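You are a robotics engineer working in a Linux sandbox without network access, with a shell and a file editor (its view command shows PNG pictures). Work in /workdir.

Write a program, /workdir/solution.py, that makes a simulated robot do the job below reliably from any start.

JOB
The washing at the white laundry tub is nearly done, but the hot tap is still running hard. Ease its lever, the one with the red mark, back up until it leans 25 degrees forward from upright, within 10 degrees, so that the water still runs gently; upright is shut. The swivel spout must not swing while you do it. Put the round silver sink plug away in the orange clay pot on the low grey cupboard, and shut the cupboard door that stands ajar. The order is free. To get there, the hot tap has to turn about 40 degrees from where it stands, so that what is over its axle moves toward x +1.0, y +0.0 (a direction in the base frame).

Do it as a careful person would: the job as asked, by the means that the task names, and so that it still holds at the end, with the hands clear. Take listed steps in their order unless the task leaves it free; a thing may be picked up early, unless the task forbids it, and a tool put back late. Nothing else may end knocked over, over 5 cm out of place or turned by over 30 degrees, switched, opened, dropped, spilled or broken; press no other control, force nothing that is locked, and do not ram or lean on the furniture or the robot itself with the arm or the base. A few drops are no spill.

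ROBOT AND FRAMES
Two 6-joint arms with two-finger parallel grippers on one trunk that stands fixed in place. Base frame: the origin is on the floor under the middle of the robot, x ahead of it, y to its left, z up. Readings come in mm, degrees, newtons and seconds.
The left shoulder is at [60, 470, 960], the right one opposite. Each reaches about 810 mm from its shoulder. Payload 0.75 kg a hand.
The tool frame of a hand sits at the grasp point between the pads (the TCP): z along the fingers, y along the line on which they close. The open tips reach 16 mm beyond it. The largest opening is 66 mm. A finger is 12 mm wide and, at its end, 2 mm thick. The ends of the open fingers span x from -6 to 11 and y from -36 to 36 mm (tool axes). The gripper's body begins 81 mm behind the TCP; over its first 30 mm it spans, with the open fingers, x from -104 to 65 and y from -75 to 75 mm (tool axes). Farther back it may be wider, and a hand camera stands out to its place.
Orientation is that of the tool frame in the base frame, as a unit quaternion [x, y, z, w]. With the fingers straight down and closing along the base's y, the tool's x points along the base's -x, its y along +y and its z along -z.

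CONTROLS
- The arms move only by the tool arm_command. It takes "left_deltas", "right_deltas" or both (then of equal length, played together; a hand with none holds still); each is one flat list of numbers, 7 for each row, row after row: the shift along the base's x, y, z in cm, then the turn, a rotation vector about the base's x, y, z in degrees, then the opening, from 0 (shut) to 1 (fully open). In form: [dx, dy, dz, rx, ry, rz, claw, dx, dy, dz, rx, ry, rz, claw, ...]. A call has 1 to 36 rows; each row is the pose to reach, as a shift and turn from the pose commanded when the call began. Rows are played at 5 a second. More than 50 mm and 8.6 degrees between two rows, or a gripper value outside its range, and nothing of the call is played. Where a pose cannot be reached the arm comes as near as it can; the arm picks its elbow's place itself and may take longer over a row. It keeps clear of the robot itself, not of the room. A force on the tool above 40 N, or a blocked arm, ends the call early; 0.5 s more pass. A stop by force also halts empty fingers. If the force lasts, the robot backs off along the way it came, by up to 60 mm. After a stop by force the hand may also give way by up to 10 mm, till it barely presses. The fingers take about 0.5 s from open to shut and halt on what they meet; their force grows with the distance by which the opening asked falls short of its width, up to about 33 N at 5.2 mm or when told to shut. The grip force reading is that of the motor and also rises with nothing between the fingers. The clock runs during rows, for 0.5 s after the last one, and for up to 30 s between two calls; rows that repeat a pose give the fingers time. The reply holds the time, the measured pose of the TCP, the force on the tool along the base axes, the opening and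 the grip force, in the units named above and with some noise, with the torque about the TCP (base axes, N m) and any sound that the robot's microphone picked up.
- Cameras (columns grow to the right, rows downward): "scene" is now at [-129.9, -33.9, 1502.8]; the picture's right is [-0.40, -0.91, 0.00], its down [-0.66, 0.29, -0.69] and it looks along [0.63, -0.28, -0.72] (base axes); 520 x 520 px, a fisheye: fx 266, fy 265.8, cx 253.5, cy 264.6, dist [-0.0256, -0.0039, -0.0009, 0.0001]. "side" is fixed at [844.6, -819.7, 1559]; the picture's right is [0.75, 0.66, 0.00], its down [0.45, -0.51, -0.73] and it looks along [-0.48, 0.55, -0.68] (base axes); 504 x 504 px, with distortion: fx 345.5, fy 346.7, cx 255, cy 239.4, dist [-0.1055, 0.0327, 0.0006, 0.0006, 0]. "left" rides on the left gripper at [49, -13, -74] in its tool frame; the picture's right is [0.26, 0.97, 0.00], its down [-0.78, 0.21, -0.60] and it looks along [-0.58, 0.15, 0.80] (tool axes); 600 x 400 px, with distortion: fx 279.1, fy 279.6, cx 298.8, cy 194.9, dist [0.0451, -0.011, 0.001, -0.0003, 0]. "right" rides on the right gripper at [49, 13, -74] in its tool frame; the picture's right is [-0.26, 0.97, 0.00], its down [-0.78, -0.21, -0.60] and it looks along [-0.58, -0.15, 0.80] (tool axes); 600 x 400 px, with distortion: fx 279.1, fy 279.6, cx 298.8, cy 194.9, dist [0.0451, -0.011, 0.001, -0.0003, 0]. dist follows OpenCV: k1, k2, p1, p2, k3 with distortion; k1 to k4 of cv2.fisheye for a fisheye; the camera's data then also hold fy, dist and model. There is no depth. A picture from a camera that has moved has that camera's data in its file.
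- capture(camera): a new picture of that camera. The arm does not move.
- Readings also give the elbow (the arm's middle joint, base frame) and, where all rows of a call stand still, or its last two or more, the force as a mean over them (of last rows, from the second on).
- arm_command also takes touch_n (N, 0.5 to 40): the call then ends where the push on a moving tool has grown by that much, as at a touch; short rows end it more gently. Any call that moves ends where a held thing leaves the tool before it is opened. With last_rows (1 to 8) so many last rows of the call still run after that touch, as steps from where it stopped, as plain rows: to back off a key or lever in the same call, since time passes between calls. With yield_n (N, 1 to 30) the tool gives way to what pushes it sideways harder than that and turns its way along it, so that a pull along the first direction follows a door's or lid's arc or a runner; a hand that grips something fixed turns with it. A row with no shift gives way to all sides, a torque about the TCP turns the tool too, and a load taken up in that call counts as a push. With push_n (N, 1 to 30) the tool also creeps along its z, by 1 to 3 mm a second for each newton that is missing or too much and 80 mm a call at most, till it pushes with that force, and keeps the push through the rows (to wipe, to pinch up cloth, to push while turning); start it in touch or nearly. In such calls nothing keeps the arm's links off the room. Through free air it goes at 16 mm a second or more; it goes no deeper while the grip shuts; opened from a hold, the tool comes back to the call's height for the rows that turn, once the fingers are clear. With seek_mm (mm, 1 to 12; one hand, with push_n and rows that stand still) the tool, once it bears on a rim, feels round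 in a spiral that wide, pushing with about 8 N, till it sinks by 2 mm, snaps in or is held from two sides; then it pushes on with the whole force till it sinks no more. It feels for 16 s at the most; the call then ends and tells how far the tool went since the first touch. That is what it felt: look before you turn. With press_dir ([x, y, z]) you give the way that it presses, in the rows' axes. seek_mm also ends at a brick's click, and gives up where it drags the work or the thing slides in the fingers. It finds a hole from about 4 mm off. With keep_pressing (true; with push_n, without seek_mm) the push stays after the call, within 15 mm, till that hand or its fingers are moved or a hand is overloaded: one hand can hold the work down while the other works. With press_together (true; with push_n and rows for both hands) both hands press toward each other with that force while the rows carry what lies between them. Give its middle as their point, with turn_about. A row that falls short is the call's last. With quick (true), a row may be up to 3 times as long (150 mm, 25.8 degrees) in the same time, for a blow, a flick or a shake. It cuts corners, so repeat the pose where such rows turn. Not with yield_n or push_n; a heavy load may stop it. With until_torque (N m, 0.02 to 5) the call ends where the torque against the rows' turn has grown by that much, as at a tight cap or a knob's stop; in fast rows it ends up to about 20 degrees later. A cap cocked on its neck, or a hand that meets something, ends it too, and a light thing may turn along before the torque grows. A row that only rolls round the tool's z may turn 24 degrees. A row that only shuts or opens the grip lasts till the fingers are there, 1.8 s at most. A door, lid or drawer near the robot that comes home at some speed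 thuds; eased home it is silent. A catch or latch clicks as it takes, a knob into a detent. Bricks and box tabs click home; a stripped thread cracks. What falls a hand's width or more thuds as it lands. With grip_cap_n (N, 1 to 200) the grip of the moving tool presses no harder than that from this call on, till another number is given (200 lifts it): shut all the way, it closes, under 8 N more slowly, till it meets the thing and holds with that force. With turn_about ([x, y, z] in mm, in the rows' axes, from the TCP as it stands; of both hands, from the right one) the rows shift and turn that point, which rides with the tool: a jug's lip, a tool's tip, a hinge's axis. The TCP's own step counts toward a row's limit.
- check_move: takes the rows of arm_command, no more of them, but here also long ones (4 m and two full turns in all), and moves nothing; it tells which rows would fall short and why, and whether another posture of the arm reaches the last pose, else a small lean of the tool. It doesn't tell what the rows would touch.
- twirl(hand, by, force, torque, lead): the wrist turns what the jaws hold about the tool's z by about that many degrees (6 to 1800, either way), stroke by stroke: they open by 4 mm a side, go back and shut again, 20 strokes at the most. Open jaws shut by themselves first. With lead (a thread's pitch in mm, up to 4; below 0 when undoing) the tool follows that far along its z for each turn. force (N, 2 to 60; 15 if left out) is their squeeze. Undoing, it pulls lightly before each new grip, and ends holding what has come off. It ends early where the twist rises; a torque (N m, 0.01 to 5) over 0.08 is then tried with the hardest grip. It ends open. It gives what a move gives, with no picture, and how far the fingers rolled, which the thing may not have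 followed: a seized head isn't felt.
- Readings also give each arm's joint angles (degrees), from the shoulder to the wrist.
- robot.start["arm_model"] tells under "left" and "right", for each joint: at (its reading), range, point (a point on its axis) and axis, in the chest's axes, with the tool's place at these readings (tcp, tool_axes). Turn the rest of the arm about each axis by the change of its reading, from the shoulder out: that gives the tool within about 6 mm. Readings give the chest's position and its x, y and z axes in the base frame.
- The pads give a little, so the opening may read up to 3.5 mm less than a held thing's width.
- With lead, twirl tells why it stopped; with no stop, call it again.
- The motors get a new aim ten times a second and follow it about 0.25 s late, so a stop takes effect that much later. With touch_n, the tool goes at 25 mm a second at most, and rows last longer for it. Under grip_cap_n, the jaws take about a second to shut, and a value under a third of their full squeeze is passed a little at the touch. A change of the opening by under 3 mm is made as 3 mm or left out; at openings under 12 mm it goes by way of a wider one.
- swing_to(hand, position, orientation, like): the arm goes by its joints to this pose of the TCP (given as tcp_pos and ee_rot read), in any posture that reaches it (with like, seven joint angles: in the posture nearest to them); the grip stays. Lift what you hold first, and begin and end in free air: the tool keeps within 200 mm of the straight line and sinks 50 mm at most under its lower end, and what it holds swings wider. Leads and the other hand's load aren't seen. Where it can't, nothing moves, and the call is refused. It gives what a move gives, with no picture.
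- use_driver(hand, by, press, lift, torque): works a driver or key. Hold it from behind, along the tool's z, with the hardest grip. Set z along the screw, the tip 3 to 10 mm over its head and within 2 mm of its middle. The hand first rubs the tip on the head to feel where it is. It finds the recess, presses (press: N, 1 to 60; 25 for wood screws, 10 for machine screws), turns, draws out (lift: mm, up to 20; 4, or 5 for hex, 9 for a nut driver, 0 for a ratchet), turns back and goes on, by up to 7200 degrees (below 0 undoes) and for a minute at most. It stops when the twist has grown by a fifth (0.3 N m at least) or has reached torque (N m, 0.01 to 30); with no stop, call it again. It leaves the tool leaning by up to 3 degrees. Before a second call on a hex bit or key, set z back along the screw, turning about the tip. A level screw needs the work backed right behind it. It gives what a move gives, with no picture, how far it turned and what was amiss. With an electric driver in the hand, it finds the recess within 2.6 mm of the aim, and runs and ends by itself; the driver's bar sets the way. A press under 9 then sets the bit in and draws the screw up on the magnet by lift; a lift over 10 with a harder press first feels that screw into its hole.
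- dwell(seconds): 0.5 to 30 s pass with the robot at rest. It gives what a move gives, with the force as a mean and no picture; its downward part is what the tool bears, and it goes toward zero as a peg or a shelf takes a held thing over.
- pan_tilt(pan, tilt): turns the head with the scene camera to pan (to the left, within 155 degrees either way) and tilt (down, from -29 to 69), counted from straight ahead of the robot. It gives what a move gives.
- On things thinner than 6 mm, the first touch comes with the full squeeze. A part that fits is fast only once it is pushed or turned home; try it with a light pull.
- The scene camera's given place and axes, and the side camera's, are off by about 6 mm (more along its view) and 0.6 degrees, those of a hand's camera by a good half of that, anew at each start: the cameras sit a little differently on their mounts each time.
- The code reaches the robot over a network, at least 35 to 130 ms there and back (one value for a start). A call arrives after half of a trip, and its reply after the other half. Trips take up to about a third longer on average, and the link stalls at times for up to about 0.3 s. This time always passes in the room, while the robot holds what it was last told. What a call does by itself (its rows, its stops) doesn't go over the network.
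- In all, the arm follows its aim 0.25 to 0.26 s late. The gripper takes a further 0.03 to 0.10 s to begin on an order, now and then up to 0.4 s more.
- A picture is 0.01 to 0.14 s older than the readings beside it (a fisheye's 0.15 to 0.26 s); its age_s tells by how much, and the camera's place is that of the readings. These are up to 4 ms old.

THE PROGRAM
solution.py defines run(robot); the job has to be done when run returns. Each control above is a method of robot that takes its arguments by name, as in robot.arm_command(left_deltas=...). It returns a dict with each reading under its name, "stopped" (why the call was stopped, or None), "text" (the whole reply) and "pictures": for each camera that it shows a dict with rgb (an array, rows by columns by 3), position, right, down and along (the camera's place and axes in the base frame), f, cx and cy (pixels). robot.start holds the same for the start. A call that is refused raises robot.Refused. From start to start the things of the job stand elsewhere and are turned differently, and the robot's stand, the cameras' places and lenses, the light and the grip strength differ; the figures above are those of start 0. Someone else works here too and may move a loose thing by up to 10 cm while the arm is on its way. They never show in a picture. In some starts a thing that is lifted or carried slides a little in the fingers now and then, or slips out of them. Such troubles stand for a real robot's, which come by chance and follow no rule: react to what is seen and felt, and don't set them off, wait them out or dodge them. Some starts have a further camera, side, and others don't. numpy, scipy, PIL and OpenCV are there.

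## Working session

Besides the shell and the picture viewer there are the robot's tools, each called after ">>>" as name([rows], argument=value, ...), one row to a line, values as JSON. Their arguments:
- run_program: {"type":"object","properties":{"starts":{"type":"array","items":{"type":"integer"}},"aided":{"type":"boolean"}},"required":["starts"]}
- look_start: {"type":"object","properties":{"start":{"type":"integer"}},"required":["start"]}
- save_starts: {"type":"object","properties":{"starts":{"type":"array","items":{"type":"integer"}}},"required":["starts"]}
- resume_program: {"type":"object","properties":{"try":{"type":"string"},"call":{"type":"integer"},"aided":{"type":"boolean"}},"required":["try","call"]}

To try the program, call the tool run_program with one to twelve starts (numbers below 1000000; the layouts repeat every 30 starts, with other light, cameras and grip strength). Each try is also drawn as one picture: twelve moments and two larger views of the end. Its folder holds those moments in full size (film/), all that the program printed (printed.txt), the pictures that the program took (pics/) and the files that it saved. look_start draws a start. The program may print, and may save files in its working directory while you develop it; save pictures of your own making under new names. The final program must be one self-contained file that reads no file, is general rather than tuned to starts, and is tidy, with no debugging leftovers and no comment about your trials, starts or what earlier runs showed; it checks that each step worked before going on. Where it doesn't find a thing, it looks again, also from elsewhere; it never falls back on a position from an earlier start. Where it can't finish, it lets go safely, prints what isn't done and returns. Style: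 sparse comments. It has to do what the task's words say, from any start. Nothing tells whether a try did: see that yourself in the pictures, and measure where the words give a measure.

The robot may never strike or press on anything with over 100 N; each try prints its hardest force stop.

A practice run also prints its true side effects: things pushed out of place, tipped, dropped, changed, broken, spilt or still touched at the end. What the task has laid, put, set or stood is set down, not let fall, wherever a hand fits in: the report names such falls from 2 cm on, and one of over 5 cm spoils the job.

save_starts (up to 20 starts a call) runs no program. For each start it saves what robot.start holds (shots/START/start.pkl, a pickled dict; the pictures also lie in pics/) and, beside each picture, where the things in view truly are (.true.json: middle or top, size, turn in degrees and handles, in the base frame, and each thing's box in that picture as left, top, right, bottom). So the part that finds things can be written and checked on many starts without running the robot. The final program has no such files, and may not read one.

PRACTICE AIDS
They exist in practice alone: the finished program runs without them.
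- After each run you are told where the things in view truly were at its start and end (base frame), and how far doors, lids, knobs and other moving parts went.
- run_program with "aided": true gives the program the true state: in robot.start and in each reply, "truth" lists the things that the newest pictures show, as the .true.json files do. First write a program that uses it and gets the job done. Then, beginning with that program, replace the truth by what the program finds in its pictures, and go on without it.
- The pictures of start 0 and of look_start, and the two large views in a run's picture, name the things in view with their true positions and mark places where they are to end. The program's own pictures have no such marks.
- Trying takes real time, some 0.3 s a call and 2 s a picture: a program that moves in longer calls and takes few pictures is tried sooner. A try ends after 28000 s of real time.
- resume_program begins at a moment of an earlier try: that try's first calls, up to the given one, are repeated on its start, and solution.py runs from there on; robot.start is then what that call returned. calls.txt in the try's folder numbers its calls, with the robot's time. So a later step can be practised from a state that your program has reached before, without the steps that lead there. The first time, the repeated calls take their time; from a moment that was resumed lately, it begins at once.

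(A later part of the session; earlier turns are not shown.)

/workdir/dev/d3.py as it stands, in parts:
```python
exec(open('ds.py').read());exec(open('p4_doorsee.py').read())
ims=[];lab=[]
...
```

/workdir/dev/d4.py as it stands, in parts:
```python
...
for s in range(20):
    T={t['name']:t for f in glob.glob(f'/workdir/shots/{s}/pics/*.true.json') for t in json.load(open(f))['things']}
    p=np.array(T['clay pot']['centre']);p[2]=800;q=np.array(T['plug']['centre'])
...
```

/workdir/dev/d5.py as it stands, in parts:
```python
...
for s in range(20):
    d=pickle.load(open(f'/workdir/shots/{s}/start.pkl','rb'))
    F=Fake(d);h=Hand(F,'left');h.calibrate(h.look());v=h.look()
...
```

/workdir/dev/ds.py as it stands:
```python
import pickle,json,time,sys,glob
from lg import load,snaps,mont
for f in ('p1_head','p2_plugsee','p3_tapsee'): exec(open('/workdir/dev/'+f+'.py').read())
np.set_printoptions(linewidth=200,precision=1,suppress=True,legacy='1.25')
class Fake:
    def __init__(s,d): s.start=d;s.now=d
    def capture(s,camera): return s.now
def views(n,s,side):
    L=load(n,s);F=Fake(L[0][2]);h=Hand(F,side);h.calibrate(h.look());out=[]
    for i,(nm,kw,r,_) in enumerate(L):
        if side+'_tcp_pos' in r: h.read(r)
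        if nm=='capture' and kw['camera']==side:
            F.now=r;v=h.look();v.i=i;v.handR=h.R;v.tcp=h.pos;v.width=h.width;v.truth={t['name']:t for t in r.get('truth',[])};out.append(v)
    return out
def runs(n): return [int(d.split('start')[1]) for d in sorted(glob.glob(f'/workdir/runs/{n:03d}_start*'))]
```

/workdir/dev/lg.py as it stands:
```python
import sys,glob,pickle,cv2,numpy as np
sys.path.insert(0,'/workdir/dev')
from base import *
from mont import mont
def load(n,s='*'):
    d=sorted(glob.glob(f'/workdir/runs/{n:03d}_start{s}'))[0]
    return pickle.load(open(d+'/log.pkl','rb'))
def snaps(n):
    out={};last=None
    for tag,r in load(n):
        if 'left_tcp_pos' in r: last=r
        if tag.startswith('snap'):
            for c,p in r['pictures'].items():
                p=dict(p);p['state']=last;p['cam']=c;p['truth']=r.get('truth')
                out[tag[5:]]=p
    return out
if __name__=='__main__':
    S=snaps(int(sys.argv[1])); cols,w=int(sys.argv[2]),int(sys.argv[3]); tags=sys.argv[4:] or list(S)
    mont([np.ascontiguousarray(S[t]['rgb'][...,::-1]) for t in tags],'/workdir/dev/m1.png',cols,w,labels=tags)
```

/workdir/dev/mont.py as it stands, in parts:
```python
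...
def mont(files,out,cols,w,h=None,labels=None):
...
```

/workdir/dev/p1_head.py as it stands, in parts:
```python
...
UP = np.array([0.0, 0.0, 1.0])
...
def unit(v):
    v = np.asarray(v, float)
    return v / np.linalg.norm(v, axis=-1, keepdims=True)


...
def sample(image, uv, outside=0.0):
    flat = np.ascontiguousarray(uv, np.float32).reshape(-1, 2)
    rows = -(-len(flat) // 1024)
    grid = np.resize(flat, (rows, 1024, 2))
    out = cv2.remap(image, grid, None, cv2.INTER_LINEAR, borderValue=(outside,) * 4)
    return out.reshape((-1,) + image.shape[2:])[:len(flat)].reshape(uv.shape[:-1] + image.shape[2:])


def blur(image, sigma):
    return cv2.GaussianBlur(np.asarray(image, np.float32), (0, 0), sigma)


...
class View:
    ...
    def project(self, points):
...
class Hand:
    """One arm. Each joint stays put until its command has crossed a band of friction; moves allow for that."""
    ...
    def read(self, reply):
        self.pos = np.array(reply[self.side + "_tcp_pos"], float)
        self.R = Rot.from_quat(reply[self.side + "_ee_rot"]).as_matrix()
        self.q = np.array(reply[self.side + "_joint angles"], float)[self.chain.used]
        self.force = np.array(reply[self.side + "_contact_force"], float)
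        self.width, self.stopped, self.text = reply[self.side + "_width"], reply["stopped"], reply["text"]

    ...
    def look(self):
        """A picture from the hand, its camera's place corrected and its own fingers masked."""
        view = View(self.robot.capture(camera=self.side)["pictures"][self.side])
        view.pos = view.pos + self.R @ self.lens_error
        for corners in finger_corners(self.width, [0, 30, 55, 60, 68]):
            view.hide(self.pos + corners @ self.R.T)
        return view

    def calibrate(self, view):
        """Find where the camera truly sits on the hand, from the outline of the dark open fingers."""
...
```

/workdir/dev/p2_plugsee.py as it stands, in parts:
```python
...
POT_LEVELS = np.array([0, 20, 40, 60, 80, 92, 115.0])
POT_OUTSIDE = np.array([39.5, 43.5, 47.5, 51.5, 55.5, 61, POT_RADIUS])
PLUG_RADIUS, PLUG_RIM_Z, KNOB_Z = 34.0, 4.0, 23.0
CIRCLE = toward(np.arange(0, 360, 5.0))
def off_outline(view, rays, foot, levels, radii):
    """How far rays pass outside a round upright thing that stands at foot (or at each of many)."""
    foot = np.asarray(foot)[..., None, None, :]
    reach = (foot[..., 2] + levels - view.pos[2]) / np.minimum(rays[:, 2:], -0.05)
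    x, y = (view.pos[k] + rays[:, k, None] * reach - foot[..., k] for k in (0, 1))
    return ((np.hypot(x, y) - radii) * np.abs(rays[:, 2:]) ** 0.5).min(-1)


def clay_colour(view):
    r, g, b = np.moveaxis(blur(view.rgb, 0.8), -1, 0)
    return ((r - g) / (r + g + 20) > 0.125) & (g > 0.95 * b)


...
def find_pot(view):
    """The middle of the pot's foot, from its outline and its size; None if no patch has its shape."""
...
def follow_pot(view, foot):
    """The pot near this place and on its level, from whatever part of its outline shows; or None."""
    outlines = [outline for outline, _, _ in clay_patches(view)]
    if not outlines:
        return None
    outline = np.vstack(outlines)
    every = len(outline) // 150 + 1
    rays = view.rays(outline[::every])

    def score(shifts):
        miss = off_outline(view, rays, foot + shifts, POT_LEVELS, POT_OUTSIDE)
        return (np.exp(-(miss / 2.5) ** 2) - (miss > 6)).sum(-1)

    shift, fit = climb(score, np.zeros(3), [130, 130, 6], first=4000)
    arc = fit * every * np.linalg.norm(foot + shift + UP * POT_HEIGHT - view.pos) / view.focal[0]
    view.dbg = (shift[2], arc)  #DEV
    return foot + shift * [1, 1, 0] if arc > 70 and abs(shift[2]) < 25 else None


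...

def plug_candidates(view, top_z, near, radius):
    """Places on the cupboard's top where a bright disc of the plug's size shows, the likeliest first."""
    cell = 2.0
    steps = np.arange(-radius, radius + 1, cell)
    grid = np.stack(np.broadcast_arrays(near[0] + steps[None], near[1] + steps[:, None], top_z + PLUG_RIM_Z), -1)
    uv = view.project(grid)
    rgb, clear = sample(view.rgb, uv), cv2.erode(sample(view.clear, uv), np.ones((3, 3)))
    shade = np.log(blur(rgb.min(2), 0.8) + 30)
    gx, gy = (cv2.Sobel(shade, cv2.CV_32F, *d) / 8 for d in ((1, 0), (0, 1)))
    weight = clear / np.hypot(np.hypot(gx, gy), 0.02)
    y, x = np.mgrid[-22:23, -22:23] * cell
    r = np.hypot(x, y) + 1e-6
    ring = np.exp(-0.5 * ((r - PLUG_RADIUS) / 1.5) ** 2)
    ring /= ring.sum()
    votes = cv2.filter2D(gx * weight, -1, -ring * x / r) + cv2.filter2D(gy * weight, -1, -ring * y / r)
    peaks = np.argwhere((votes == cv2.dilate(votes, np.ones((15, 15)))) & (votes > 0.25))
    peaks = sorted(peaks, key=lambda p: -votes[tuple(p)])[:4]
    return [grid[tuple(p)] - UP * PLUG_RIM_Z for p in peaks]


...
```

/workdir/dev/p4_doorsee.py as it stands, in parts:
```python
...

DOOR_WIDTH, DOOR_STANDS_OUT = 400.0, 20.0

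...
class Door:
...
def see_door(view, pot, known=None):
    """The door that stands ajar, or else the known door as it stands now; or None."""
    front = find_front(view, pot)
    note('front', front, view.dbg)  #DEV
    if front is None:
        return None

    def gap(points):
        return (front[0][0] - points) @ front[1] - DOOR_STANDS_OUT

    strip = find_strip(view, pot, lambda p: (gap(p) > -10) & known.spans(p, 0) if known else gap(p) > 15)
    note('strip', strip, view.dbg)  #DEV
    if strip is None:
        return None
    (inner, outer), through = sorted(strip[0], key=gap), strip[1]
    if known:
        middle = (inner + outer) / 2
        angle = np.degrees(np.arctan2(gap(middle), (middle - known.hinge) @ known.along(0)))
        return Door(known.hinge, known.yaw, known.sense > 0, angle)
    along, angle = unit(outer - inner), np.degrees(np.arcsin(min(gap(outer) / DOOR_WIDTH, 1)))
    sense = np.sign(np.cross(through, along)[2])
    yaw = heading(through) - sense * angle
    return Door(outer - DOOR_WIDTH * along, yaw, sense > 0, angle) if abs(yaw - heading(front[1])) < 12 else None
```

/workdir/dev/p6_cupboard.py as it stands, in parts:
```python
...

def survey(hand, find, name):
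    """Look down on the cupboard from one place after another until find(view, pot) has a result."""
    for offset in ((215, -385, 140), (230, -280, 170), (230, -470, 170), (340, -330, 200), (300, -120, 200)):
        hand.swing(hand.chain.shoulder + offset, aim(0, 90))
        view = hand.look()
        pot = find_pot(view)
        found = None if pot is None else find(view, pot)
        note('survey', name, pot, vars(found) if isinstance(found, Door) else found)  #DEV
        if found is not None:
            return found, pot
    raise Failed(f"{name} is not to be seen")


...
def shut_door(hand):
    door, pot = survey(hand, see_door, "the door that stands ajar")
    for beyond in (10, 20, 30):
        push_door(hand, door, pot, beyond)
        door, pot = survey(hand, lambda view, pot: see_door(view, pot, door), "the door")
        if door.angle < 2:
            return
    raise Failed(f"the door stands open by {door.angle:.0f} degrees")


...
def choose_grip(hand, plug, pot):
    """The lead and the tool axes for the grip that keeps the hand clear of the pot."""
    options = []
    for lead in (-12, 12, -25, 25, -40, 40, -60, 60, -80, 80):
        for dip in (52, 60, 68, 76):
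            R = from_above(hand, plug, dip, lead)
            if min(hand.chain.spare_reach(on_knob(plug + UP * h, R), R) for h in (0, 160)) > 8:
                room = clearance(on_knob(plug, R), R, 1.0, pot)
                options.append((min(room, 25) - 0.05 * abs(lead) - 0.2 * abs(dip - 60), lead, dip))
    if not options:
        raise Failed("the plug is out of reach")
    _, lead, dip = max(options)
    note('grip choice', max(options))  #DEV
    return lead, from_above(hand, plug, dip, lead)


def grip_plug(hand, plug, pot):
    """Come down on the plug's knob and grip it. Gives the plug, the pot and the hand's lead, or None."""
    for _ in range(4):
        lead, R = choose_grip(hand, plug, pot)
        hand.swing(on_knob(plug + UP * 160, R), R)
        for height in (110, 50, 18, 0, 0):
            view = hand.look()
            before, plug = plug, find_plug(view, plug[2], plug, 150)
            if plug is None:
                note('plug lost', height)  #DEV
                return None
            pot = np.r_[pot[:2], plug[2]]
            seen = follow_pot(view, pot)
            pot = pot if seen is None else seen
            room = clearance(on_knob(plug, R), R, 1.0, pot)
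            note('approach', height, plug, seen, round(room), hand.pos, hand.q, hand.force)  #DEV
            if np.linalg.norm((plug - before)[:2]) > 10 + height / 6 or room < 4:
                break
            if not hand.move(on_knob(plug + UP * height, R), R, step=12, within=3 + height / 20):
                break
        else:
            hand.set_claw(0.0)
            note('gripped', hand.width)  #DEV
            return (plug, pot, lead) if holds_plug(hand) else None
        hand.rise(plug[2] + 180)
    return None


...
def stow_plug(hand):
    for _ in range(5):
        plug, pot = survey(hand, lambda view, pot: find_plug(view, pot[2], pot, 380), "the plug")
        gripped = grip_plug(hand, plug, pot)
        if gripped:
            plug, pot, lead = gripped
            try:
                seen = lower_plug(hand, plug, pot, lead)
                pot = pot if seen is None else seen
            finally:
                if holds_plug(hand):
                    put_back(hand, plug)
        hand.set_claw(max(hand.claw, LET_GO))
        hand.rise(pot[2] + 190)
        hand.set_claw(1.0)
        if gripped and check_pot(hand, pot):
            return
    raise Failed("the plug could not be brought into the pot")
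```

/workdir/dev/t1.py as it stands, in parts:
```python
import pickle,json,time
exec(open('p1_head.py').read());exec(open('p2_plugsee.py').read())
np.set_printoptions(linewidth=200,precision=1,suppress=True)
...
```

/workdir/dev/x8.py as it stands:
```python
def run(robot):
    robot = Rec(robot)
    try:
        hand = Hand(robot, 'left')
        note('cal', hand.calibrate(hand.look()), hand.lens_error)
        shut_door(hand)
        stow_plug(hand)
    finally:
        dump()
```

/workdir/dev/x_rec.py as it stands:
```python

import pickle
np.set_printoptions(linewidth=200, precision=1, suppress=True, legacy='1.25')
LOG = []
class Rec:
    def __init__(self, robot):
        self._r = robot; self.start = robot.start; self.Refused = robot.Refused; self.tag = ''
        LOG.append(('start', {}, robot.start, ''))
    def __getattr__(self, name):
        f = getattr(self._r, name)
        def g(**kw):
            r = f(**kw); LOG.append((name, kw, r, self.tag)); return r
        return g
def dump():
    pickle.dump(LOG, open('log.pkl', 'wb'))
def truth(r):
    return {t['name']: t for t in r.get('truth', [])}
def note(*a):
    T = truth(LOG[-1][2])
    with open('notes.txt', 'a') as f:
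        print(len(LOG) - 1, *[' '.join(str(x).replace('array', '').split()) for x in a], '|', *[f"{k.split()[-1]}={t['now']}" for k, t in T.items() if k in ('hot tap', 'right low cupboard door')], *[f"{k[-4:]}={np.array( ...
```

View /workdir/dev/m1.png

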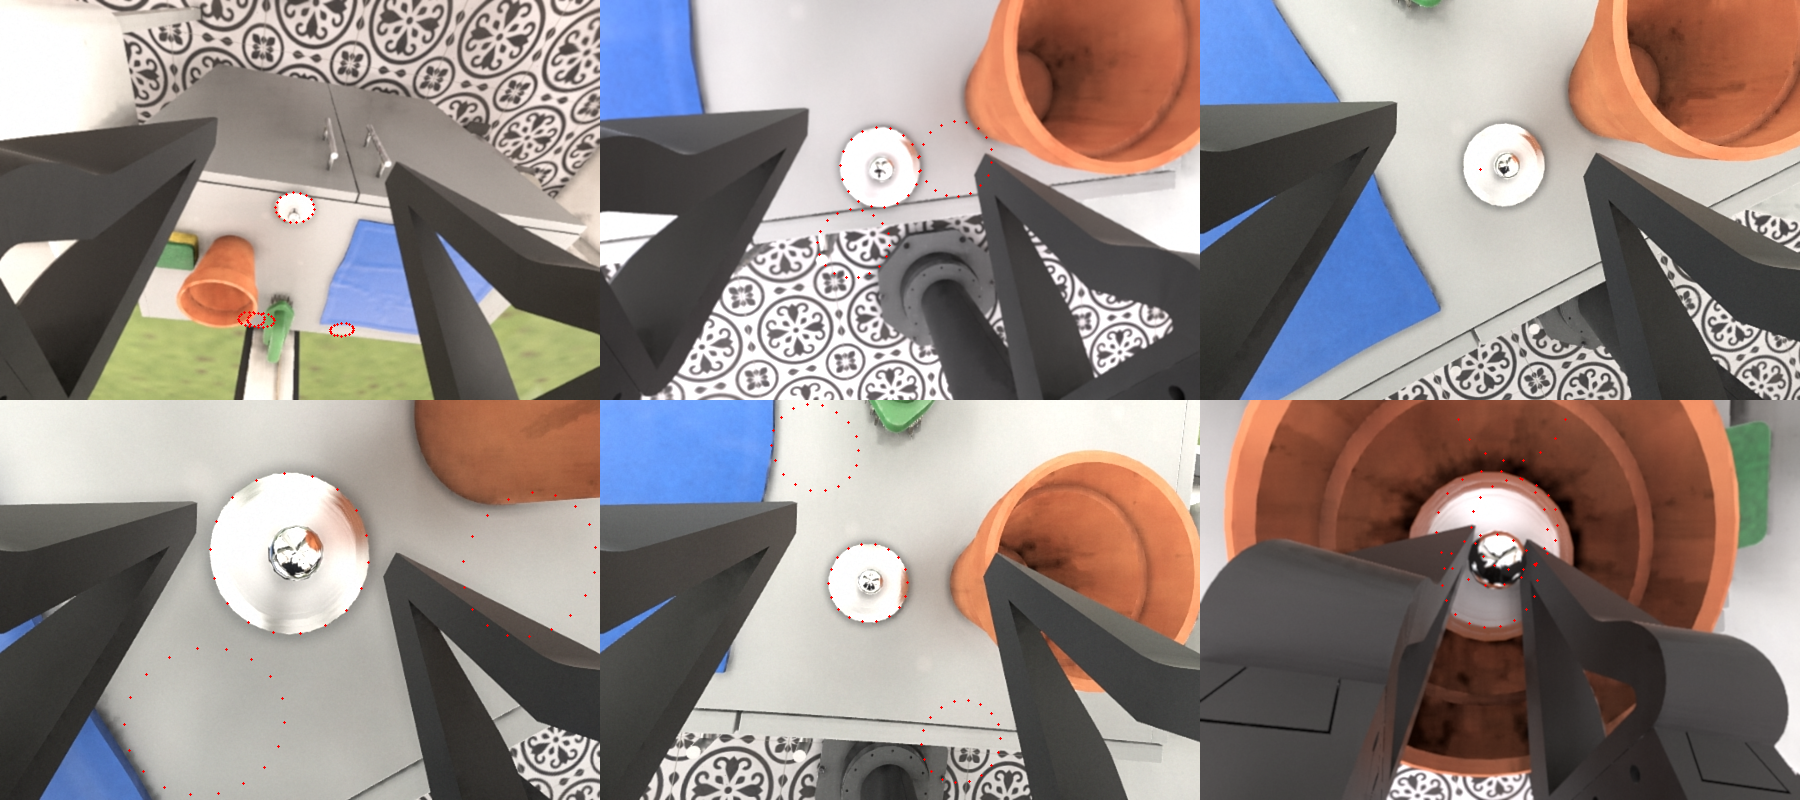

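```bash
cd /workdir/dev; python3 - <<'E'
s=open('p2_plugsee.py').read()
a=s.index('def plug_candidates')
s=s[:a]+'''def plug_candidates(view, near, radius):
    """Places on near's level where a bright disc of about the plug's size shows, the likeliest first."""
    cell = 2.0
    steps = np.arange(-radius, radius + 1, cell)
    grid = near + np.stack(np.broadcast_arrays(steps[None], steps[:, None], PLUG_RIM_Z), -1)
    uv = view.project(grid)
    steep = unit(grid - view.pos)[..., 2] < -0.55
    shade = np.log(blur(sample(view.rgb, uv).min(2), 0.8) + 30)
    gx, gy = (cv2.Sobel(shade, cv2.CV_32F, *d) / 8 for d in ((1, 0), (0, 1)))
    weight = steep * cv2.erode(sample(view.clear, uv), np.ones((3, 3))) / np.hypot(np.hypot(gx, gy), 0.02)
    y, x = np.mgrid[-22:23, -22:23] * cell
    r = np.hypot(x, y) + 1e-6
    votes = 0
    for size in (0.88, 0.94, 1.0, 1.06, 1.12):
        ring = np.exp(-0.5 * ((r - size * PLUG_RADIUS) / 1.5) ** 2)
        ring /= -ring.sum() * r
        votes = np.maximum(votes, cv2.filter2D(gx * weight, -1, ring * x) + cv2.filter2D(gy * weight, -1, ring * y))
    peaks = np.argwhere((votes == cv2.dilate(votes, np.ones((15, 15)))) & (votes > 0.3))
    view.votes = sorted([votes[tuple(p)] for p in peaks])[::-1]  #DEV
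    return [grid[tuple(p)] - UP * PLUG_RIM_Z for p in sorted(peaks, key=lambda p: -votes[tuple(p)])[:4]]


def fit_plug(view, foot):
    """Fit the rim of a plug that lies near foot: its foot, and the share of the rim that was found."""
    shade = blur(view.rgb.min(2), 0.8)
    for window in (7.0, 4.0, 4.0):
        radii = PLUG_RADIUS + np.linspace(-window, window, 41)
        uv = view.project(foot + UP * PLUG_RIM_Z + CIRCLE[:, None] * radii[:, None])
        fall = -np.gradient(sample(shade, uv), radii, axis=1)
        distance = np.linalg.norm(foot - view.pos)
        pixel = distance / view.focal[0]
        usable = (sample(view.clear, uv).min(1) > 0.99) & (fall.max(1) * pixel > 2.5)
        if usable.sum() < 20:
            return foot, 0.0
        rays = view.rays(uv[np.arange(len(uv)), fall.argmax(1)][usable])

        def misses(at):
            off = off_outline(view, rays, at, np.array([PLUG_RIM_Z]), PLUG_RADIUS)
            return off * distance / np.linalg.norm(at - view.pos)

        foot = least_squares(misses, foot, loss="cauchy", f_scale=0.7).x
    return foot, np.sum(np.abs(misses(foot)) < 0.6 + 0.4 * pixel) / len(CIRCLE)


def find_plug(view, near, radius):
    """The middle of the plug's foot, if it lies within about this radius of near and on its level; or None."""
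    for guess in plug_candidates(view, near, radius):
        foot, share = fit_plug(view, guess)
        if share > 0.5 and abs(foot[2] - near[2]) < 0.17 * np.linalg.norm(foot - view.pos):
            return foot
    return None


def spot_plug(view, pot):
    """The plug anywhere round the pot. From afar, the pot tells the level better than the plug's size does."""
    foot = find_plug(view, pot, 380)
    return None if foot is None else view.pos + (foot - view.pos) * (pot - view.pos)[2] / (foot - view.pos)[2]


'''
s=s.replace('''    view.dbg = (shift[2], arc)  #DEV
    return foot + shift * [1, 1, 0] if arc > 70 and abs(shift[2]) < 25 else None
''','''    wall = view.project(foot + shift + UP * POT_LEVELS[:, None, None] + CIRCLE * (POT_OUTSIDE[:, None, None] - 6))
    clear = sample(view.clear, wall)
    filled = np.sum(sample(np.float32(clay_colour(view)), wall) * clear) / (clear.sum() + 1)
    view.dbg = (round(shift[2]), round(arc), round(filled, 2))  #DEV
    return foot + shift * [1, 1, 0] if arc > 70 and filled > 0.6 and abs(shift[2]) < 25 else None
''')
open('p2_plugsee.py','w').write(s)
s=open('p6_cupboard.py').read()
s=s.replace("find_plug(view, plug[2], plug, 150)","find_plug(view, plug, 150)")
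s=s.replace('''def survey(hand, find, name):
    """Look down on the cupboard from one place after another until find(view, pot) has a result."""
    for offset in ((215, -385, 140), (230, -280, 170), (230, -470, 170), (340, -330, 200), (300, -120, 200)):
''','''LOOKOUTS = [(215, -385, 140), (300, -290, 170), (230, -470, 170), (380, -380, 200), (330, -120, 200)]


def survey(hand, find, name, first=0):
    """Look down on the cupboard from one place after another until find(view, pot) has a result."""
    for offset in LOOKOUTS[first:] + LOOKOUTS[:first]:
''').replace("TIP_Z])\n\n\nLOOKOUTS","TIP_Z])\nLOOKOUTS")
s=s.replace('''    for _ in range(5):
        plug, pot = survey(hand, lambda view, pot: find_plug(view, pot[2], pot, 380), "the plug")''','''    for attempt in range(5):
        plug, pot = survey(hand, spot_plug, "the plug", attempt)''')
s=s.replace("for dip in (52, 60, 68, 76):","for dip in (46, 52, 60, 68):").replace("if door.angle < 2:","if door.angle < 2.5:")
open('p6_cupboard.py','w').write(s)
s=open('p4_doorsee.py').read()
s=s.replace("400.0, 20.0","400.0, 23.0").replace("(gap(p) > -10)","(gap(p) > -12)")
open('p4_doorsee.py','w').write(s)
E
cat > e2.py <<'E'
exec(open('ds.py').read())
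def rep(v,near,rad,true):
    out=[]
    for g,vt in zip(plug_candidates(v,near,rad),v.votes):
        f,sh=fit_plug(v,g);out.append(('*' if np.linalg.norm((g-true)[:2])<55 else '')+f'{vt:.2f}/{sh:.2f}/{(f[2]-near[2])/np.linalg.norm(f-v.pos):.2f}')
    return ' '.join(out)
for s in range(20):
    d=pickle.load(open(f'/workdir/shots/{s}/start.pkl','rb'))
    F=Fake(d);h=Hand(F,'left');h.calibrate(h.look());v=h.look()
    T={t['name']:np.array(t['centre']) for f in glob.glob(f'/workdir/shots/{s}/pics/*.true.json') for t in json.load(open(f))['things']}
    pot=find_pot(v);print(s,spot_plug(v,pot)-T['plug']+[0,0,13],rep(v,pot,380,T['plug']))
for n,s,I in ((12,1,(20,)),(12,11,(22,24,27,31,35)),(12,14,(22,29,33,35,48,66)),(6,0,(4,7,9,11,13)),(6,6,(4,7,9,11,13))):
    for v in views(n,s,'left'):
        if v.i in I:
            true=np.array(v.truth['plug']['centre'])-[0,0,13]
            p=np.array(v.truth['clay pot']['centre'])-[0,0,58] if 'clay pot' in v.truth else None
            v.dbg=None
            q=None if p is None else follow_pot(v,p)
            print(s,v.i,rep(v,true+[0,0,-20 if v.pos[2]>1000 else 3],150,true),'| pot',None if q is None else q-p,v.dbg)
E
python3 e2.py
```

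```text
0 [11.8 -2.2  3.3] *0.84/0.65/-0.03 0.50/0.29/-0.11 0.48/0.31/0.03 0.47/0.39/0.13
1 [-2.  32.6  3. ] *0.90/0.69/-0.03 0.48/0.28/-0.11 0.47/0.33/-0.11 0.46/0.33/-0.21
2 [ 9.4  6.4 -1. ] *0.90/0.72/-0.02 0.51/0.36/-0.01 0.50/0.31/-0.22 0.48/0.31/0.19
3 [13.4 -5.  20.1] *0.93/0.79/-0.02 0.46/0.22/-0.09 0.46/0.24/-0.03 0.45/0.33/-0.11
4 [-15.8 -13.9   7. ] *0.79/0.57/-0.05 0.51/0.76/0.05 0.47/0.40/-0.11 0.46/0.25/-0.09
5 [15.4 37.5  6. ] *0.87/0.76/-0.01 0.53/0.38/-0.17 0.51/0.32/-0.11 0.49/0.24/-0.00
6 [-15.8  -4.1  -9.1] *0.90/0.61/-0.06 0.57/0.78/0.09 0.48/0.31/0.01 0.46/0.29/0.03
7 [9.4 6.9 8.1] *0.87/0.74/-0.02 0.52/0.46/-0.07 0.49/0.31/-0.12 0.45/0.33/0.22
8 [ 2.4 12.1  9.7] *0.91/0.65/-0.03 0.58/0.72/0.13 0.53/0.26/-0.16 0.49/0.26/-0.12
9 [ 0.9 13.  13.2] *0.87/0.76/-0.04 0.57/0.78/0.11 0.51/0.25/-0.11 0.49/0.21/-0.16
10 [13.4 22.5 -1.2] *0.86/0.76/-0.02 0.49/0.22/-0.03 0.48/0.25/-0.06 0.47/0.31/0.21
11 [-10.3  -7.   -6.1] *0.91/0.68/-0.06 0.57/0.33/0.05 0.56/1.00/0.14 0.51/0.26/0.04
12 [-16.2 -31.9 -14.1] *0.83/0.61/-0.07 0.50/0.92/0.15 0.47/0.38/-0.02 0.47/0.25/-0.04
13 [ 1.6 -2.5 -0.8] *0.93/0.67/-0.05 0.53/0.35/0.00 0.52/1.00/0.15 0.52/0.31/-0.06
14 [  1.1  16.2 -18.3] *0.77/0.69/-0.03 0.49/0.39/-0.18 0.47/0.33/0.09 0.44/0.33/0.05
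15 [  2.6 -13.5  12.2] *0.89/0.75/-0.04 0.70/0.99/0.06 0.64/1.00/0.08 0.57/0.33/-0.16
16 [-23.2 -35.   -6. ] *0.84/0.58/-0.07 0.50/0.28/-0.07 0.49/0.25/-0.10 0.49/0.26/0.04
17 [13.8 22.5  5. ] *0.91/0.89/-0.01 0.52/0.32/-0.03 0.49/0.29/-0.11 0.48/0.82/0.16
18 [2.  4.7 9. ] *0.95/0.78/-0.05 0.51/0.28/-0.11 *0.50/0.38/0.12 0.48/0.32/0.02
19 [ 5.5 24.8  8.5] *0.93/0.83/-0.04 0.58/0.46/-0.18 0.50/0.29/-0.15 0.48/0.28/0.02
1 20 *0.92/0.68/-0.00 0.38/0.26/-0.06 0.36/0.24/0.28 0.35/0.28/-0.00 | pot [14.7 43.1  0. ] (0, 365, 1.0)
11 22 *0.84/0.93/0.08 0.46/1.00/-0.07 0.39/0.64/-0.06 0.39/0.22/0.02 | pot [ 1.6 -1.9  0. ] (2, 230, 1.0)
11 24 *0.90/0.85/0.07 0.42/0.21/0.03 0.40/0.69/-0.10 0.39/0.82/-0.10 | pot [0.9 1.6 0. ] (5, 87, 0.96)
11 27 *0.88/0.93/0.07 0.44/0.51/-0.01 0.44/0.28/0.02 0.41/0.26/-0.06 | pot [ 1.4 -2.5  0. ] (2, 309, 1.0)
11 31 *0.90/0.92/-0.03 0.42/0.08/-0.02 0.37/0.32/-0.04 *0.35/0.17/-0.03 | pot [ 3.3 -1.1  0. ] (-2, 145, 0.99)
11 35 *0.71/0.69/-0.03 0.38/0.24/-0.03 0.35/0.26/-0.06 | pot None (4, 62, 0.0)
14 22 *0.84/0.94/0.07 0.41/0.47/0.15 0.38/0.19/0.03 0.36/0.10/-0.04 | pot [0.8 4.  0. ] (-4, 182, 1.0)
14 29 *0.87/0.97/0.06 0.45/0.51/0.14 0.39/0.11/0.13 0.38/0.28/0.06 | pot [0.4 4.9 0. ] (-2, 182, 1.0)
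14 33 *0.86/0.94/-0.05 0.43/0.00/0.41 0.35/0.19/0.33 0.33/0.00/4.41 | pot None (1, 64, 0.53)
14 35 *0.81/0.85/-0.06 0.36/0.00/0.00 0.32/0.00/3.31 | pot None (5, 73, 0.0)
14 48 *0.72/0.71/-0.06 | pot None (-8, 70, 0.0)
14 66 *0.71/0.71/-0.06 | pot None (5, 71, 0.0)
0 4 *0.91/0.93/0.05 0.42/0.17/-0.08 0.41/0.28/0.32 0.30/0.17/1.40 | pot [-7.1 10.9  0. ] (-6, 243, 1.0)
0 7 *0.87/0.93/0.07 0.45/0.19/0.19 0.38/0.17/0.09 *0.32/0.15/-0.05 | pot [-7.2 15.2  0. ] (4, 106, 0.99)
0 9 *0.87/0.93/-0.05 *0.42/0.19/0.27 0.41/0.00/4.05 0.35/0.08/0.30 | pot None (1, 64, 0.98)
0 11 *0.82/0.88/-0.05 0.40/0.00/0.00 *0.37/0.14/0.14 0.31/0.00/0.00 | pot None (0, 19, 0.0)
0 13 *0.69/0.79/-0.05 0.41/0.00/0.00 *0.31/0.14/0.42 | pot None (-5, 34, 0.0)
6 4 *0.90/1.00/0.07 0.51/0.85/-0.07 0.43/0.19/0.07 0.36/0.38/-0.05 | pot [ 7.1 -8.6  0. ] (1, 176, 0.99)
6 7 *0.90/1.00/0.09 0.40/0.14/-0.00 0.37/0.26/-0.01 0.31/0.31/-0.05 | pot [ 6.8 -6.9  0. ] (1, 169, 0.99)
6 9 *0.88/0.92/-0.02 0.41/0.32/-0.07 0.33/0.24/-0.09 0.31/0.29/-0.06 | pot [ 7.8 -2.9  0. ] (2, 96, 0.98)
6 11 *0.84/0.83/-0.01 0.39/0.40/-0.16 0.35/0.24/-0.04 | pot None (4, 22, 0.0)
6 13 *0.76/0.76/-0.02 *0.36/0.00/3.28 | pot None (-2, 11, 0.0)
```

```bash
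cd /workdir/dev; cat > e3.py <<'E'
exec(open('ds.py').read())
ims=[]
for s in (4,6,8,11,12,13,15,17):
    d=pickle.load(open(f'/workdir/shots/{s}/start.pkl','rb'))
    F=Fake(d);h=Hand(F,'left');h.calibrate(h.look());v=h.look()
    pot=find_pot(v);im=np.ascontiguousarray(v.rgb.astype(np.uint8)[...,::-1])
    for g in plug_candidates(v,pot,380):
        f,sh=fit_plug(v,g)
        if sh>0.45:
            print(s,g,f,round(sh,2))
            for u in v.project(f+UP*4+CIRCLE[::4]*34): cv2.circle(im,tuple(u.round().astype(int)),1,(0,0,255),-1)
    ims.append(im[130:370,130:430])
mont(ims,'m1.png',4,450)
E
python3 e3.py
```

```text
4 [531.4 183.9 807. ] [552.3 193.5 781.5] 0.57
4 [223.4 277.9 807. ] [225.  269.3 824.7] 0.76
6 [526.5 186.4 790.9] [551.3 198.6 757.7] 0.61
6 [320.5 394.4 790.9] [310.7 358.6 830.9] 0.78
8 [548.1 205.3 809.7] [561.2 209.9 796.3] 0.65
8 [236.1 205.3 809.7] [235.1 189.8 853. ] 0.72
11 [509.5 185.3 793.9] [531.1 194.5 764.5] 0.68
11 [225.5 329.3 793.9] [225.3 290.8 850.5] 1.0
12 [613.2  98.1 785.9] [653.6 107.9 743.5] 0.61
12 [235.2 272.1 785.9] [236.1 235.8 845.6] 0.92
13 [526.5 197.2 799.2] [549.1 208.  770.2] 0.67
13 [242.5 315.2 799.2] [241.5 277.1 855.1] 1.0
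15 [574.5 168.9 812.2] [591.4 175.8 793.2] 0.75
15 [242.5 370.9 812.2] [242.5 348.8 837.3] 0.99
15 [244.5 272.9 812.2] [243.7 255.  842.5] 1.0
17 [574.5 229.4 805. ] [578.9 230.6 800.6] 0.89
17 [238.5 211.4 805. ] [236.8 188.2 861.2] 0.82
```

View /workdir/dev/m1.png

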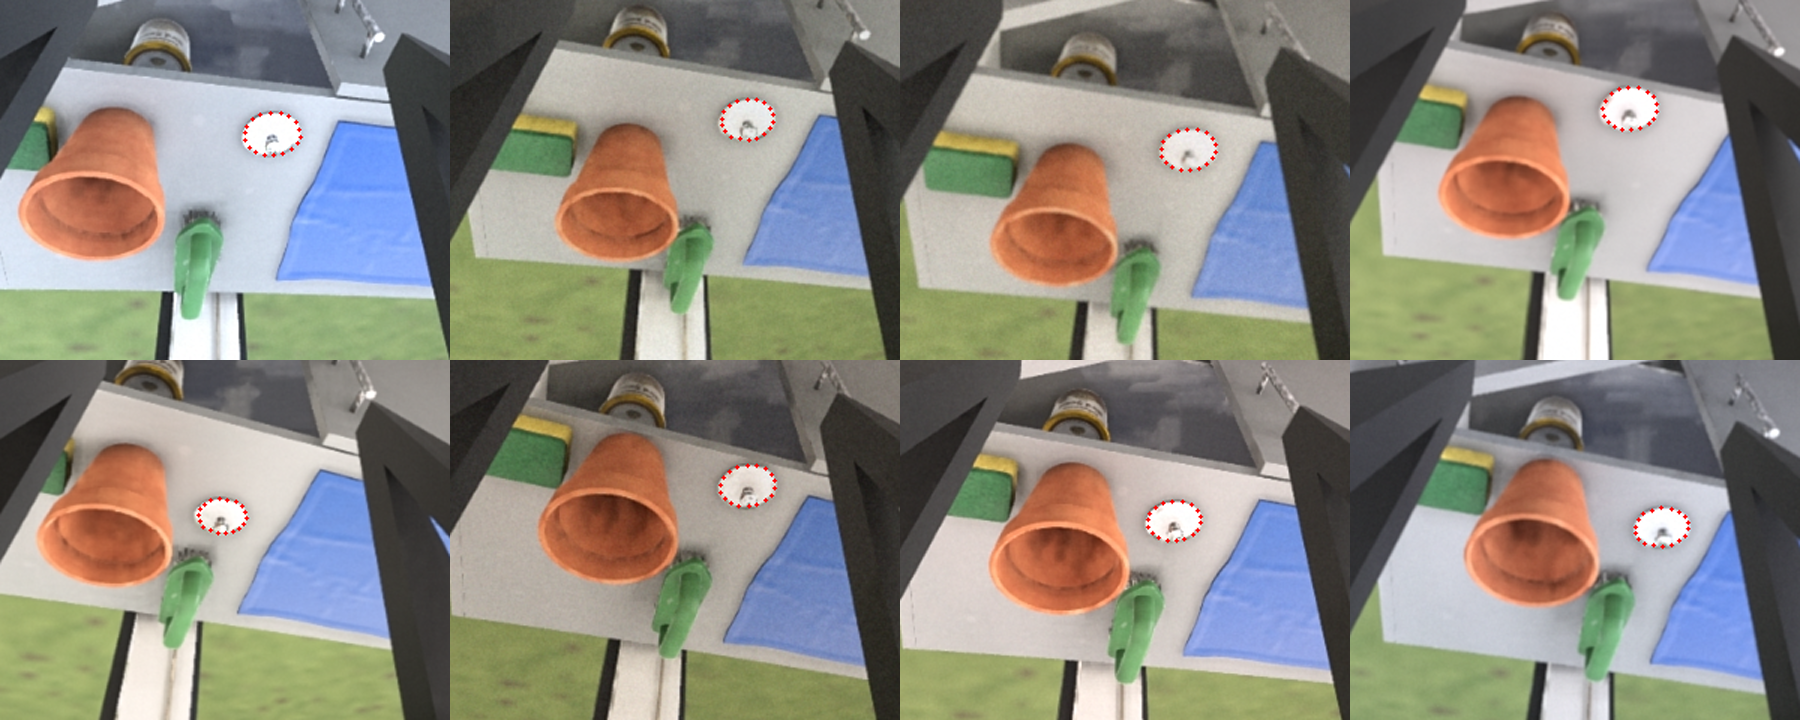

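```bash
cd /workdir/dev; python3 - <<'E'
s=open('p2_plugsee.py').read()
s=s.replace('''        if share > 0.5 and abs(foot[2] - near[2]) < 0.17 * np.linalg.norm(foot - view.pos):
''','''        face = view.project(foot + UP * PLUG_RIM_Z + CIRCLE * np.array([18, 23, 28])[:, None, None])
        dark, bright = np.percentile(sample(view.rgb.max(2), face), [20, 80])
        level = abs(foot[2] - near[2]) < 0.17 * np.linalg.norm(foot - view.pos)
        if share > 0.45 and dark > 0.55 * bright and level:
''').replace("(votes > 0.3))","(votes > 0.5))")
open('p2_plugsee.py','w').write(s)
s=open('e2.py').read()
s=s.replace("f,sh=fit_plug(v,g);out","f,sh=fit_plug(v,g);face = v.project(f + UP * PLUG_RIM_Z + CIRCLE * np.array([18, 23, 28])[:, None, None]);a,b=np.percentile(sample(v.rgb.max(2), face), [20, 80])\n        if sh>0.45: out").replace("{(f[2]-near[2])/np.linalg.norm(f-v.pos):.2f}","{a/b:.2f}").replace(",'| pot',None if q is None else q-p,v.dbg","")
open('e2.py','w').write(s)
E
python3 e2.py | sed 's/\[.*\]//' | paste -sd';' | fold -w 220; cat p1_head.py p2_plugsee.py p4_doorsee.py p6_cupboard.py x_rec.py x8.py > ../solution.py
```

```text
0  *0.84/0.65/0.88;1  *0.90/0.69/1.00;2  *0.90/0.72/0.90;3  *0.93/0.79/0.90;4  *0.79/0.57/1.00 0.51/0.76/0.44;5  *0.87/0.76/0.91;6  *0.90/0.61/0.97 0.57/0.78/0.47;7  *0.87/0.74/0.90 0.52/0.46/0.93;8  *0.91/0.65/0.98 0.58
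/0.72/0.41;9  *0.87/0.76/0.96 0.57/0.78/0.42;10  *0.86/0.76/0.90;11  *0.91/0.68/0.99 0.56/1.00/0.46;12  *0.83/0.61/0.94;13  *0.93/0.67/0.96 0.52/1.00/0.41;14  *0.77/0.69/0.99;15  *0.89/0.75/0.99 0.70/0.99/0.40 0.64/1.00/
0.41;16  *0.84/0.58/0.92;17  *0.91/0.89/0.99;18  *0.95/0.78/0.95;19  *0.93/0.83/0.99 0.58/0.46/0.85;1 20 *0.92/0.68/1.00;11 22 *0.84/0.93/1.00;11 24 *0.90/0.85/0.90;11 27 *0.88/0.93/0.97;11 31 *0.90/0.92/0.88;11 35 *0.71
/0.69/0.80;14 22 *0.84/0.94/1.00;14 29 *0.87/0.97/0.97;14 33 *0.86/0.94/1.00;14 35 *0.81/0.85/0.93;14 48 *0.72/0.71/0.88;14 66 *0.71/0.71/0.90;0 4 *0.91/0.93/0.93;0 7 *0.87/0.93/0.92;0 9 *0.87/0.93/0.81;0 11 *0.82/0.88/0
.73;0 13 *0.69/0.79/0.66;6 4 *0.90/1.00/0.99 0.51/0.85/0.54;6 7 *0.90/1.00/0.93;6 9 *0.88/0.92/0.86;6 11 *0.84/0.83/0.85;6 13 *0.76/0.76/0.69
```

>>> run_program(starts=[1,2,3,5,9,12], aided=true)

```text
start 1: the program ran to its end; ended at 65 s after 50 calls; force stops 0; side effects: none; picture: runs/013_start1/film.png
truly, at the start (base frame, mm): hot tap middle [815.0, -466.0, 919.0], turned to 65.0 degrees (shut 0.0, open 85.0); plug middle [513.0, 110.0, 813.0], turned 87.0 degrees; clay pot middle [634.0, 10.0, 858.0], turned -180.0 degrees; right low cupboard door middle [391.0, -4.0, 441.0], turned to 25.0 degrees (shut 0.0, open 108.0); tap spout middle [756.0, -530.0, 1130.0], turned to 0.0 degrees (shut 0.0, open 60.0)
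truly, at the end (base frame, mm): hot tap middle [815.0, -466.0, 919.0], turned to 65.0 degrees (shut 0.0, open 85.0); plug middle [633.0, 10.0, 821.0], turned 77.0 degrees; clay pot middle [633.0, 10.0, 858.0], turned -178.0 degrees; right low cupboard door middle [476.0, 11.0, 441.0], turned to 0.0 degrees (shut 0.0, open 108.0); tap spout middle [756.0, -530.0, 1130.0], turned to 0.0 degrees (shut 0.0, open 60.0); sponge middle [634.0, -100.0, 816.0]; scrubbing brush middle [817.0, 120.0, 842.0], turned -180.0 degrees; microfibre cloth middle [679.0, 379.0, 803.0], its own corners [[849.0, 545.0, 803.0], [525.0, 547.0, 804.0], [517.0, 224.0, 803.0], [840.0, 222.0, 805.0]], 100% lying open
truly, parts that move: hot tap turns from 0 (shut) to 85 (open) degrees: 65 at the start, 65 to 65 on the way, 65 at the end; right low cupboard door turns from 0 (shut) to 108 (open) degrees: 25 at the start, 0 to 25 on the way, 0 at the end; tap spout turns from 0 (shut) to 60 (open) degrees: 0 at the start, 0 to 0 on the way, 0 at the end

start 2: the program crashed; ended at 73 s after 49 calls; force stops 1, the hardest at 40 N; side effects: none; picture: runs/013_start2/film.png
truly, at the start (base frame, mm): hot tap middle [815.0, -417.0, 919.0], turned to 65.0 degrees (shut 0.0, open 85.0); plug middle [618.0, 199.0, 813.0], turned -12.0 degrees; clay pot middle [591.0, 60.0, 858.0], turned 180.0 degrees; right low cupboard door middle [391.0, 46.0, 441.0], turned to 25.0 degrees (shut 0.0, open 108.0); tap spout middle [756.0, -480.0, 1130.0], turned to 0.0 degrees (shut 0.0, open 60.0)
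truly, at the end (base frame, mm): hot tap middle [815.0, -417.0, 919.0], turned to 65.0 degrees (shut 0.0, open 85.0); plug middle [590.0, 61.0, 821.0], turned -25.0 degrees; clay pot middle [591.0, 61.0, 858.0], turned -180.0 degrees; right low cupboard door middle [476.0, 61.0, 441.0], turned to 0.0 degrees (shut 0.0, open 108.0); tap spout middle [756.0, -480.0, 1130.0], turned to 0.0 degrees (shut 0.0, open 60.0); sponge middle [591.0, -50.0, 816.0]
truly, parts that move: hot tap turns from 0 (shut) to 85 (open) degrees: 65 at the start, 65 to 65 on the way, 65 at the end; right low cupboard door turns from 0 (shut) to 108 (open) degrees: 25 at the start, 0 to 25 on the way, 0 at the end; tap spout turns from 0 (shut) to 60 (open) degrees: 0 at the start, 0 to 0 on the way, 0 at the end
Traceback (most recent call last):
  File "solution.py", line 789, in run
    stow_plug(hand)
    ~~~~~~~~~^^^^^^
  File "solution.py", line 744, in stow_plug
    plug, pot = survey(hand, spot_plug, "the plug", attempt)
                ~~~~~~^^^^^^^^^^^^^^^^^^^^^^^^^^^^^^^^^^^^^^
  File "solution.py", line 532, in survey
    hand.swing(hand.chain.shoulder + offset, aim(0, 90))
    ~~~~~~~~~~^^^^^^^^^^^^^^^^^^^^^^^^^^^^^^^^^^^^^^^^^^
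  File "solution.py", line 244, in swing
    raise Failed(f"the {self.side} hand cannot reach {np.round(pos).tolist()}")
<run_path>.Failed: the left hand cannot reach [290.0, -0.0, 1130.0]

start 3: the program ran to its end; ended at 64 s after 46 calls; force stops 0; side effects: none; picture: runs/013_start3/film.png
truly, at the start (base frame, mm): hot tap middle [815.0, -416.0, 919.0], turned to 65.0 degrees (shut 0.0, open 85.0); plug middle [562.0, 185.0, 813.0], turned -149.0 degrees; clay pot middle [626.0, 60.0, 858.0], turned -180.0 degrees; right low cupboard door middle [391.0, 46.0, 441.0], turned to 25.0 degrees (shut 0.0, open 108.0); tap spout middle [756.0, -480.0, 1130.0], turned to 0.0 degrees (shut 0.0, open 60.0)
truly, at the end (base frame, mm): hot tap middle [815.0, -416.0, 919.0], turned to 65.0 degrees (shut 0.0, open 85.0); plug middle [625.0, 63.0, 821.0], turned -152.0 degrees; clay pot middle [625.0, 62.0, 858.0], turned 178.0 degrees; right low cupboard door middle [476.0, 61.0, 441.0], turned to 0.0 degrees (shut 0.0, open 108.0); tap spout middle [756.0, -480.0, 1130.0], turned to 0.0 degrees (shut 0.0, open 60.0); sponge middle [626.0, -50.0, 816.0]; scrubbing brush middle [809.0, 170.0, 842.0], turned -180.0 degrees; microfibre cloth middle [679.0, 429.0, 803.0], its own corners [[849.0, 595.0, 803.0], [525.0, 597.0, 804.0], [517.0, 274.0, 803.0], [840.0, 272.0, 805.0]], 100% lying open
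truly, parts that move: hot tap turns from 0 (shut) to 85 (open) degrees: 65 at the start, 65 to 65 on the way, 65 at the end; right low cupboard door turns from 0 (shut) to 108 (open) degrees: 25 at the start, 0 to 25 on the way, 0 at the end; tap spout turns from 0 (shut) to 60 (open) degrees: 0 at the start, 0 to 0 on the way, 0 at the end

start 5: the program ran to its end; ended at 72 s after 53 calls; force stops 0; side effects: none; picture: runs/013_start5/film.png
truly, at the start (base frame, mm): hot tap middle [815.0, -467.0, 919.0], turned to 65.0 degrees (shut 0.0, open 85.0); plug middle [556.0, 146.0, 813.0], turned 98.0 degrees; clay pot middle [584.0, 19.0, 858.0], turned -174.0 degrees; right low cupboard door middle [391.0, -4.0, 441.0], turned to 25.0 degrees (shut 0.0, open 108.0); tap spout middle [756.0, -530.0, 1130.0], turned to 0.0 degrees (shut 0.0, open 60.0)
truly, at the end (base frame, mm): hot tap middle [815.0, -467.0, 919.0], turned to 65.0 degrees (shut 0.0, open 85.0); plug middle [582.0, 20.0, 821.0], turned 95.0 degrees; clay pot middle [583.0, 20.0, 858.0], turned -176.0 degrees; right low cupboard door middle [476.0, 11.0, 441.0], turned to -0.0 degrees (shut 0.0, open 108.0); tap spout middle [756.0, -530.0, 1130.0], turned to 0.0 degrees (shut 0.0, open 60.0); sponge middle [570.0, -137.0, 816.0]; scrubbing brush middle [753.0, 83.0, 842.0], turned 180.0 degrees; microfibre cloth middle [679.0, 379.0, 803.0], its own corners [[849.0, 544.0, 803.0], [525.0, 546.0, 804.0], [517.0, 223.0, 803.0], [840.0, 221.0, 805.0]], 100% lying open
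truly, parts that move: hot tap turns from 0 (shut) to 85 (open) degrees: 65 at the start, 65 to 65 on the way, 65 at the end; right low cupboard door turns from 0 (shut) to 108 (open) degrees: 25 at the start, -0 to 25 on the way, -0 at the end; tap spout turns from 0 (shut) to 60 (open) degrees: 0 at the start, 0 to 0 on the way, 0 at the end; left low cupboard door turns from 0 (shut) to 108 (open) degrees: 0 at the start, 0 to 0 on the way, 0 at the end

start 9: the program ran to its end; ended at 70 s after 49 calls; force stops 1, the hardest at 40 N; side effects: none; picture: runs/013_start9/film.png
truly, at the start (base frame, mm): hot tap middle [815.0, -417.0, 919.0], turned to 65.0 degrees (shut 0.0, open 85.0); plug middle [538.0, 201.0, 813.0], turned -111.0 degrees; clay pot middle [638.0, 60.0, 858.0], turned 180.0 degrees; right low cupboard door middle [391.0, 46.0, 441.0], turned to 25.0 degrees (shut 0.0, open 108.0); tap spout middle [756.0, -480.0, 1130.0], turned to 0.0 degrees (shut 0.0, open 60.0)
truly, at the end (base frame, mm): hot tap middle [815.0, -417.0, 919.0], turned to 65.0 degrees (shut 0.0, open 85.0); plug middle [637.0, 59.0, 821.0], turned -114.0 degrees; clay pot middle [638.0, 60.0, 858.0], turned 180.0 degrees; right low cupboard door middle [476.0, 61.0, 441.0], turned to 0.0 degrees (shut 0.0, open 108.0); tap spout middle [756.0, -480.0, 1130.0], turned to 0.0 degrees (shut 0.0, open 60.0); sponge middle [638.0, -50.0, 816.0]; scrubbing brush middle [821.0, 170.0, 842.0], turned 180.0 degrees; microfibre cloth middle [679.0, 429.0, 803.0], its own corners [[849.0, 594.0, 803.0], [525.0, 596.0, 804.0], [517.0, 273.0, 803.0], [840.0, 271.0, 805.0]], 100% lying open
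truly, parts that move: hot tap turns from 0 (shut) to 85 (open) degrees: 65 at the start, 65 to 65 on the way, 65 at the end; right low cupboard door turns from 0 (shut) to 108 (open) degrees: 25 at the start, 0 to 25 on the way, 0 at the end; tap spout turns from 0 (shut) to 60 (open) degrees: 0 at the start, 0 to 0 on the way, 0 at the end

start 12: the program crashed; ended at 71 s after 53 calls; force stops 1, the hardest at 40 N; side effects: none; picture: runs/013_start12/film.png
truly, at the start (base frame, mm): hot tap middle [815.0, -466.0, 919.0], turned to 65.0 degrees (shut 0.0, open 85.0); plug middle [629.0, 133.0, 813.0], turned 28.0 degrees; clay pot middle [586.0, 10.0, 858.0], turned -180.0 degrees; right low cupboard door middle [391.0, -4.0, 441.0], turned to 25.0 degrees (shut 0.0, open 108.0); tap spout middle [756.0, -530.0, 1130.0], turned to 0.0 degrees (shut 0.0, open 60.0); sponge middle [586.0, -100.0, 816.0]
truly, at the end (base frame, mm): hot tap middle [815.0, -466.0, 919.0], turned to 65.0 degrees (shut 0.0, open 85.0); plug middle [584.0, 10.0, 821.0], turned 18.0 degrees; clay pot middle [585.0, 10.0, 858.0], turned -180.0 degrees; right low cupboard door middle [476.0, 11.0, 441.0], turned to 0.0 degrees (shut 0.0, open 108.0); tap spout middle [756.0, -530.0, 1130.0], turned to 0.0 degrees (shut 0.0, open 60.0)
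truly, parts that move: hot tap turns from 0 (shut) to 85 (open) degrees: 65 at the start, 65 to 65 on the way, 65 at the end; right low cupboard door turns from 0 (shut) to 108 (open) degrees: 25 at the start, 0 to 25 on the way, 0 at the end; tap spout turns from 0 (shut) to 60 (open) degrees: 0 at the start, 0 to 0 on the way, 0 at the end
Traceback (most recent call last):
  File "solution.py", line 789, in run
    stow_plug(hand)
    ~~~~~~~~~^^^^^^
  File "solution.py", line 744, in stow_plug
    plug, pot = survey(hand, spot_plug, "the plug", attempt)
                ~~~~~~^^^^^^^^^^^^^^^^^^^^^^^^^^^^^^^^^^^^^^
  File "solution.py", line 532, in survey
    hand.swing(hand.chain.shoulder + offset, aim(0, 90))
    ~~~~~~~~~~^^^^^^^^^^^^^^^^^^^^^^^^^^^^^^^^^^^^^^^^^^
  File "solution.py", line 244, in swing
    raise Failed(f"the {self.side} hand cannot reach {np.round(pos).tolist()}")
<run_path>.Failed: the left hand cannot reach [290.0, -0.0, 1130.0]
```

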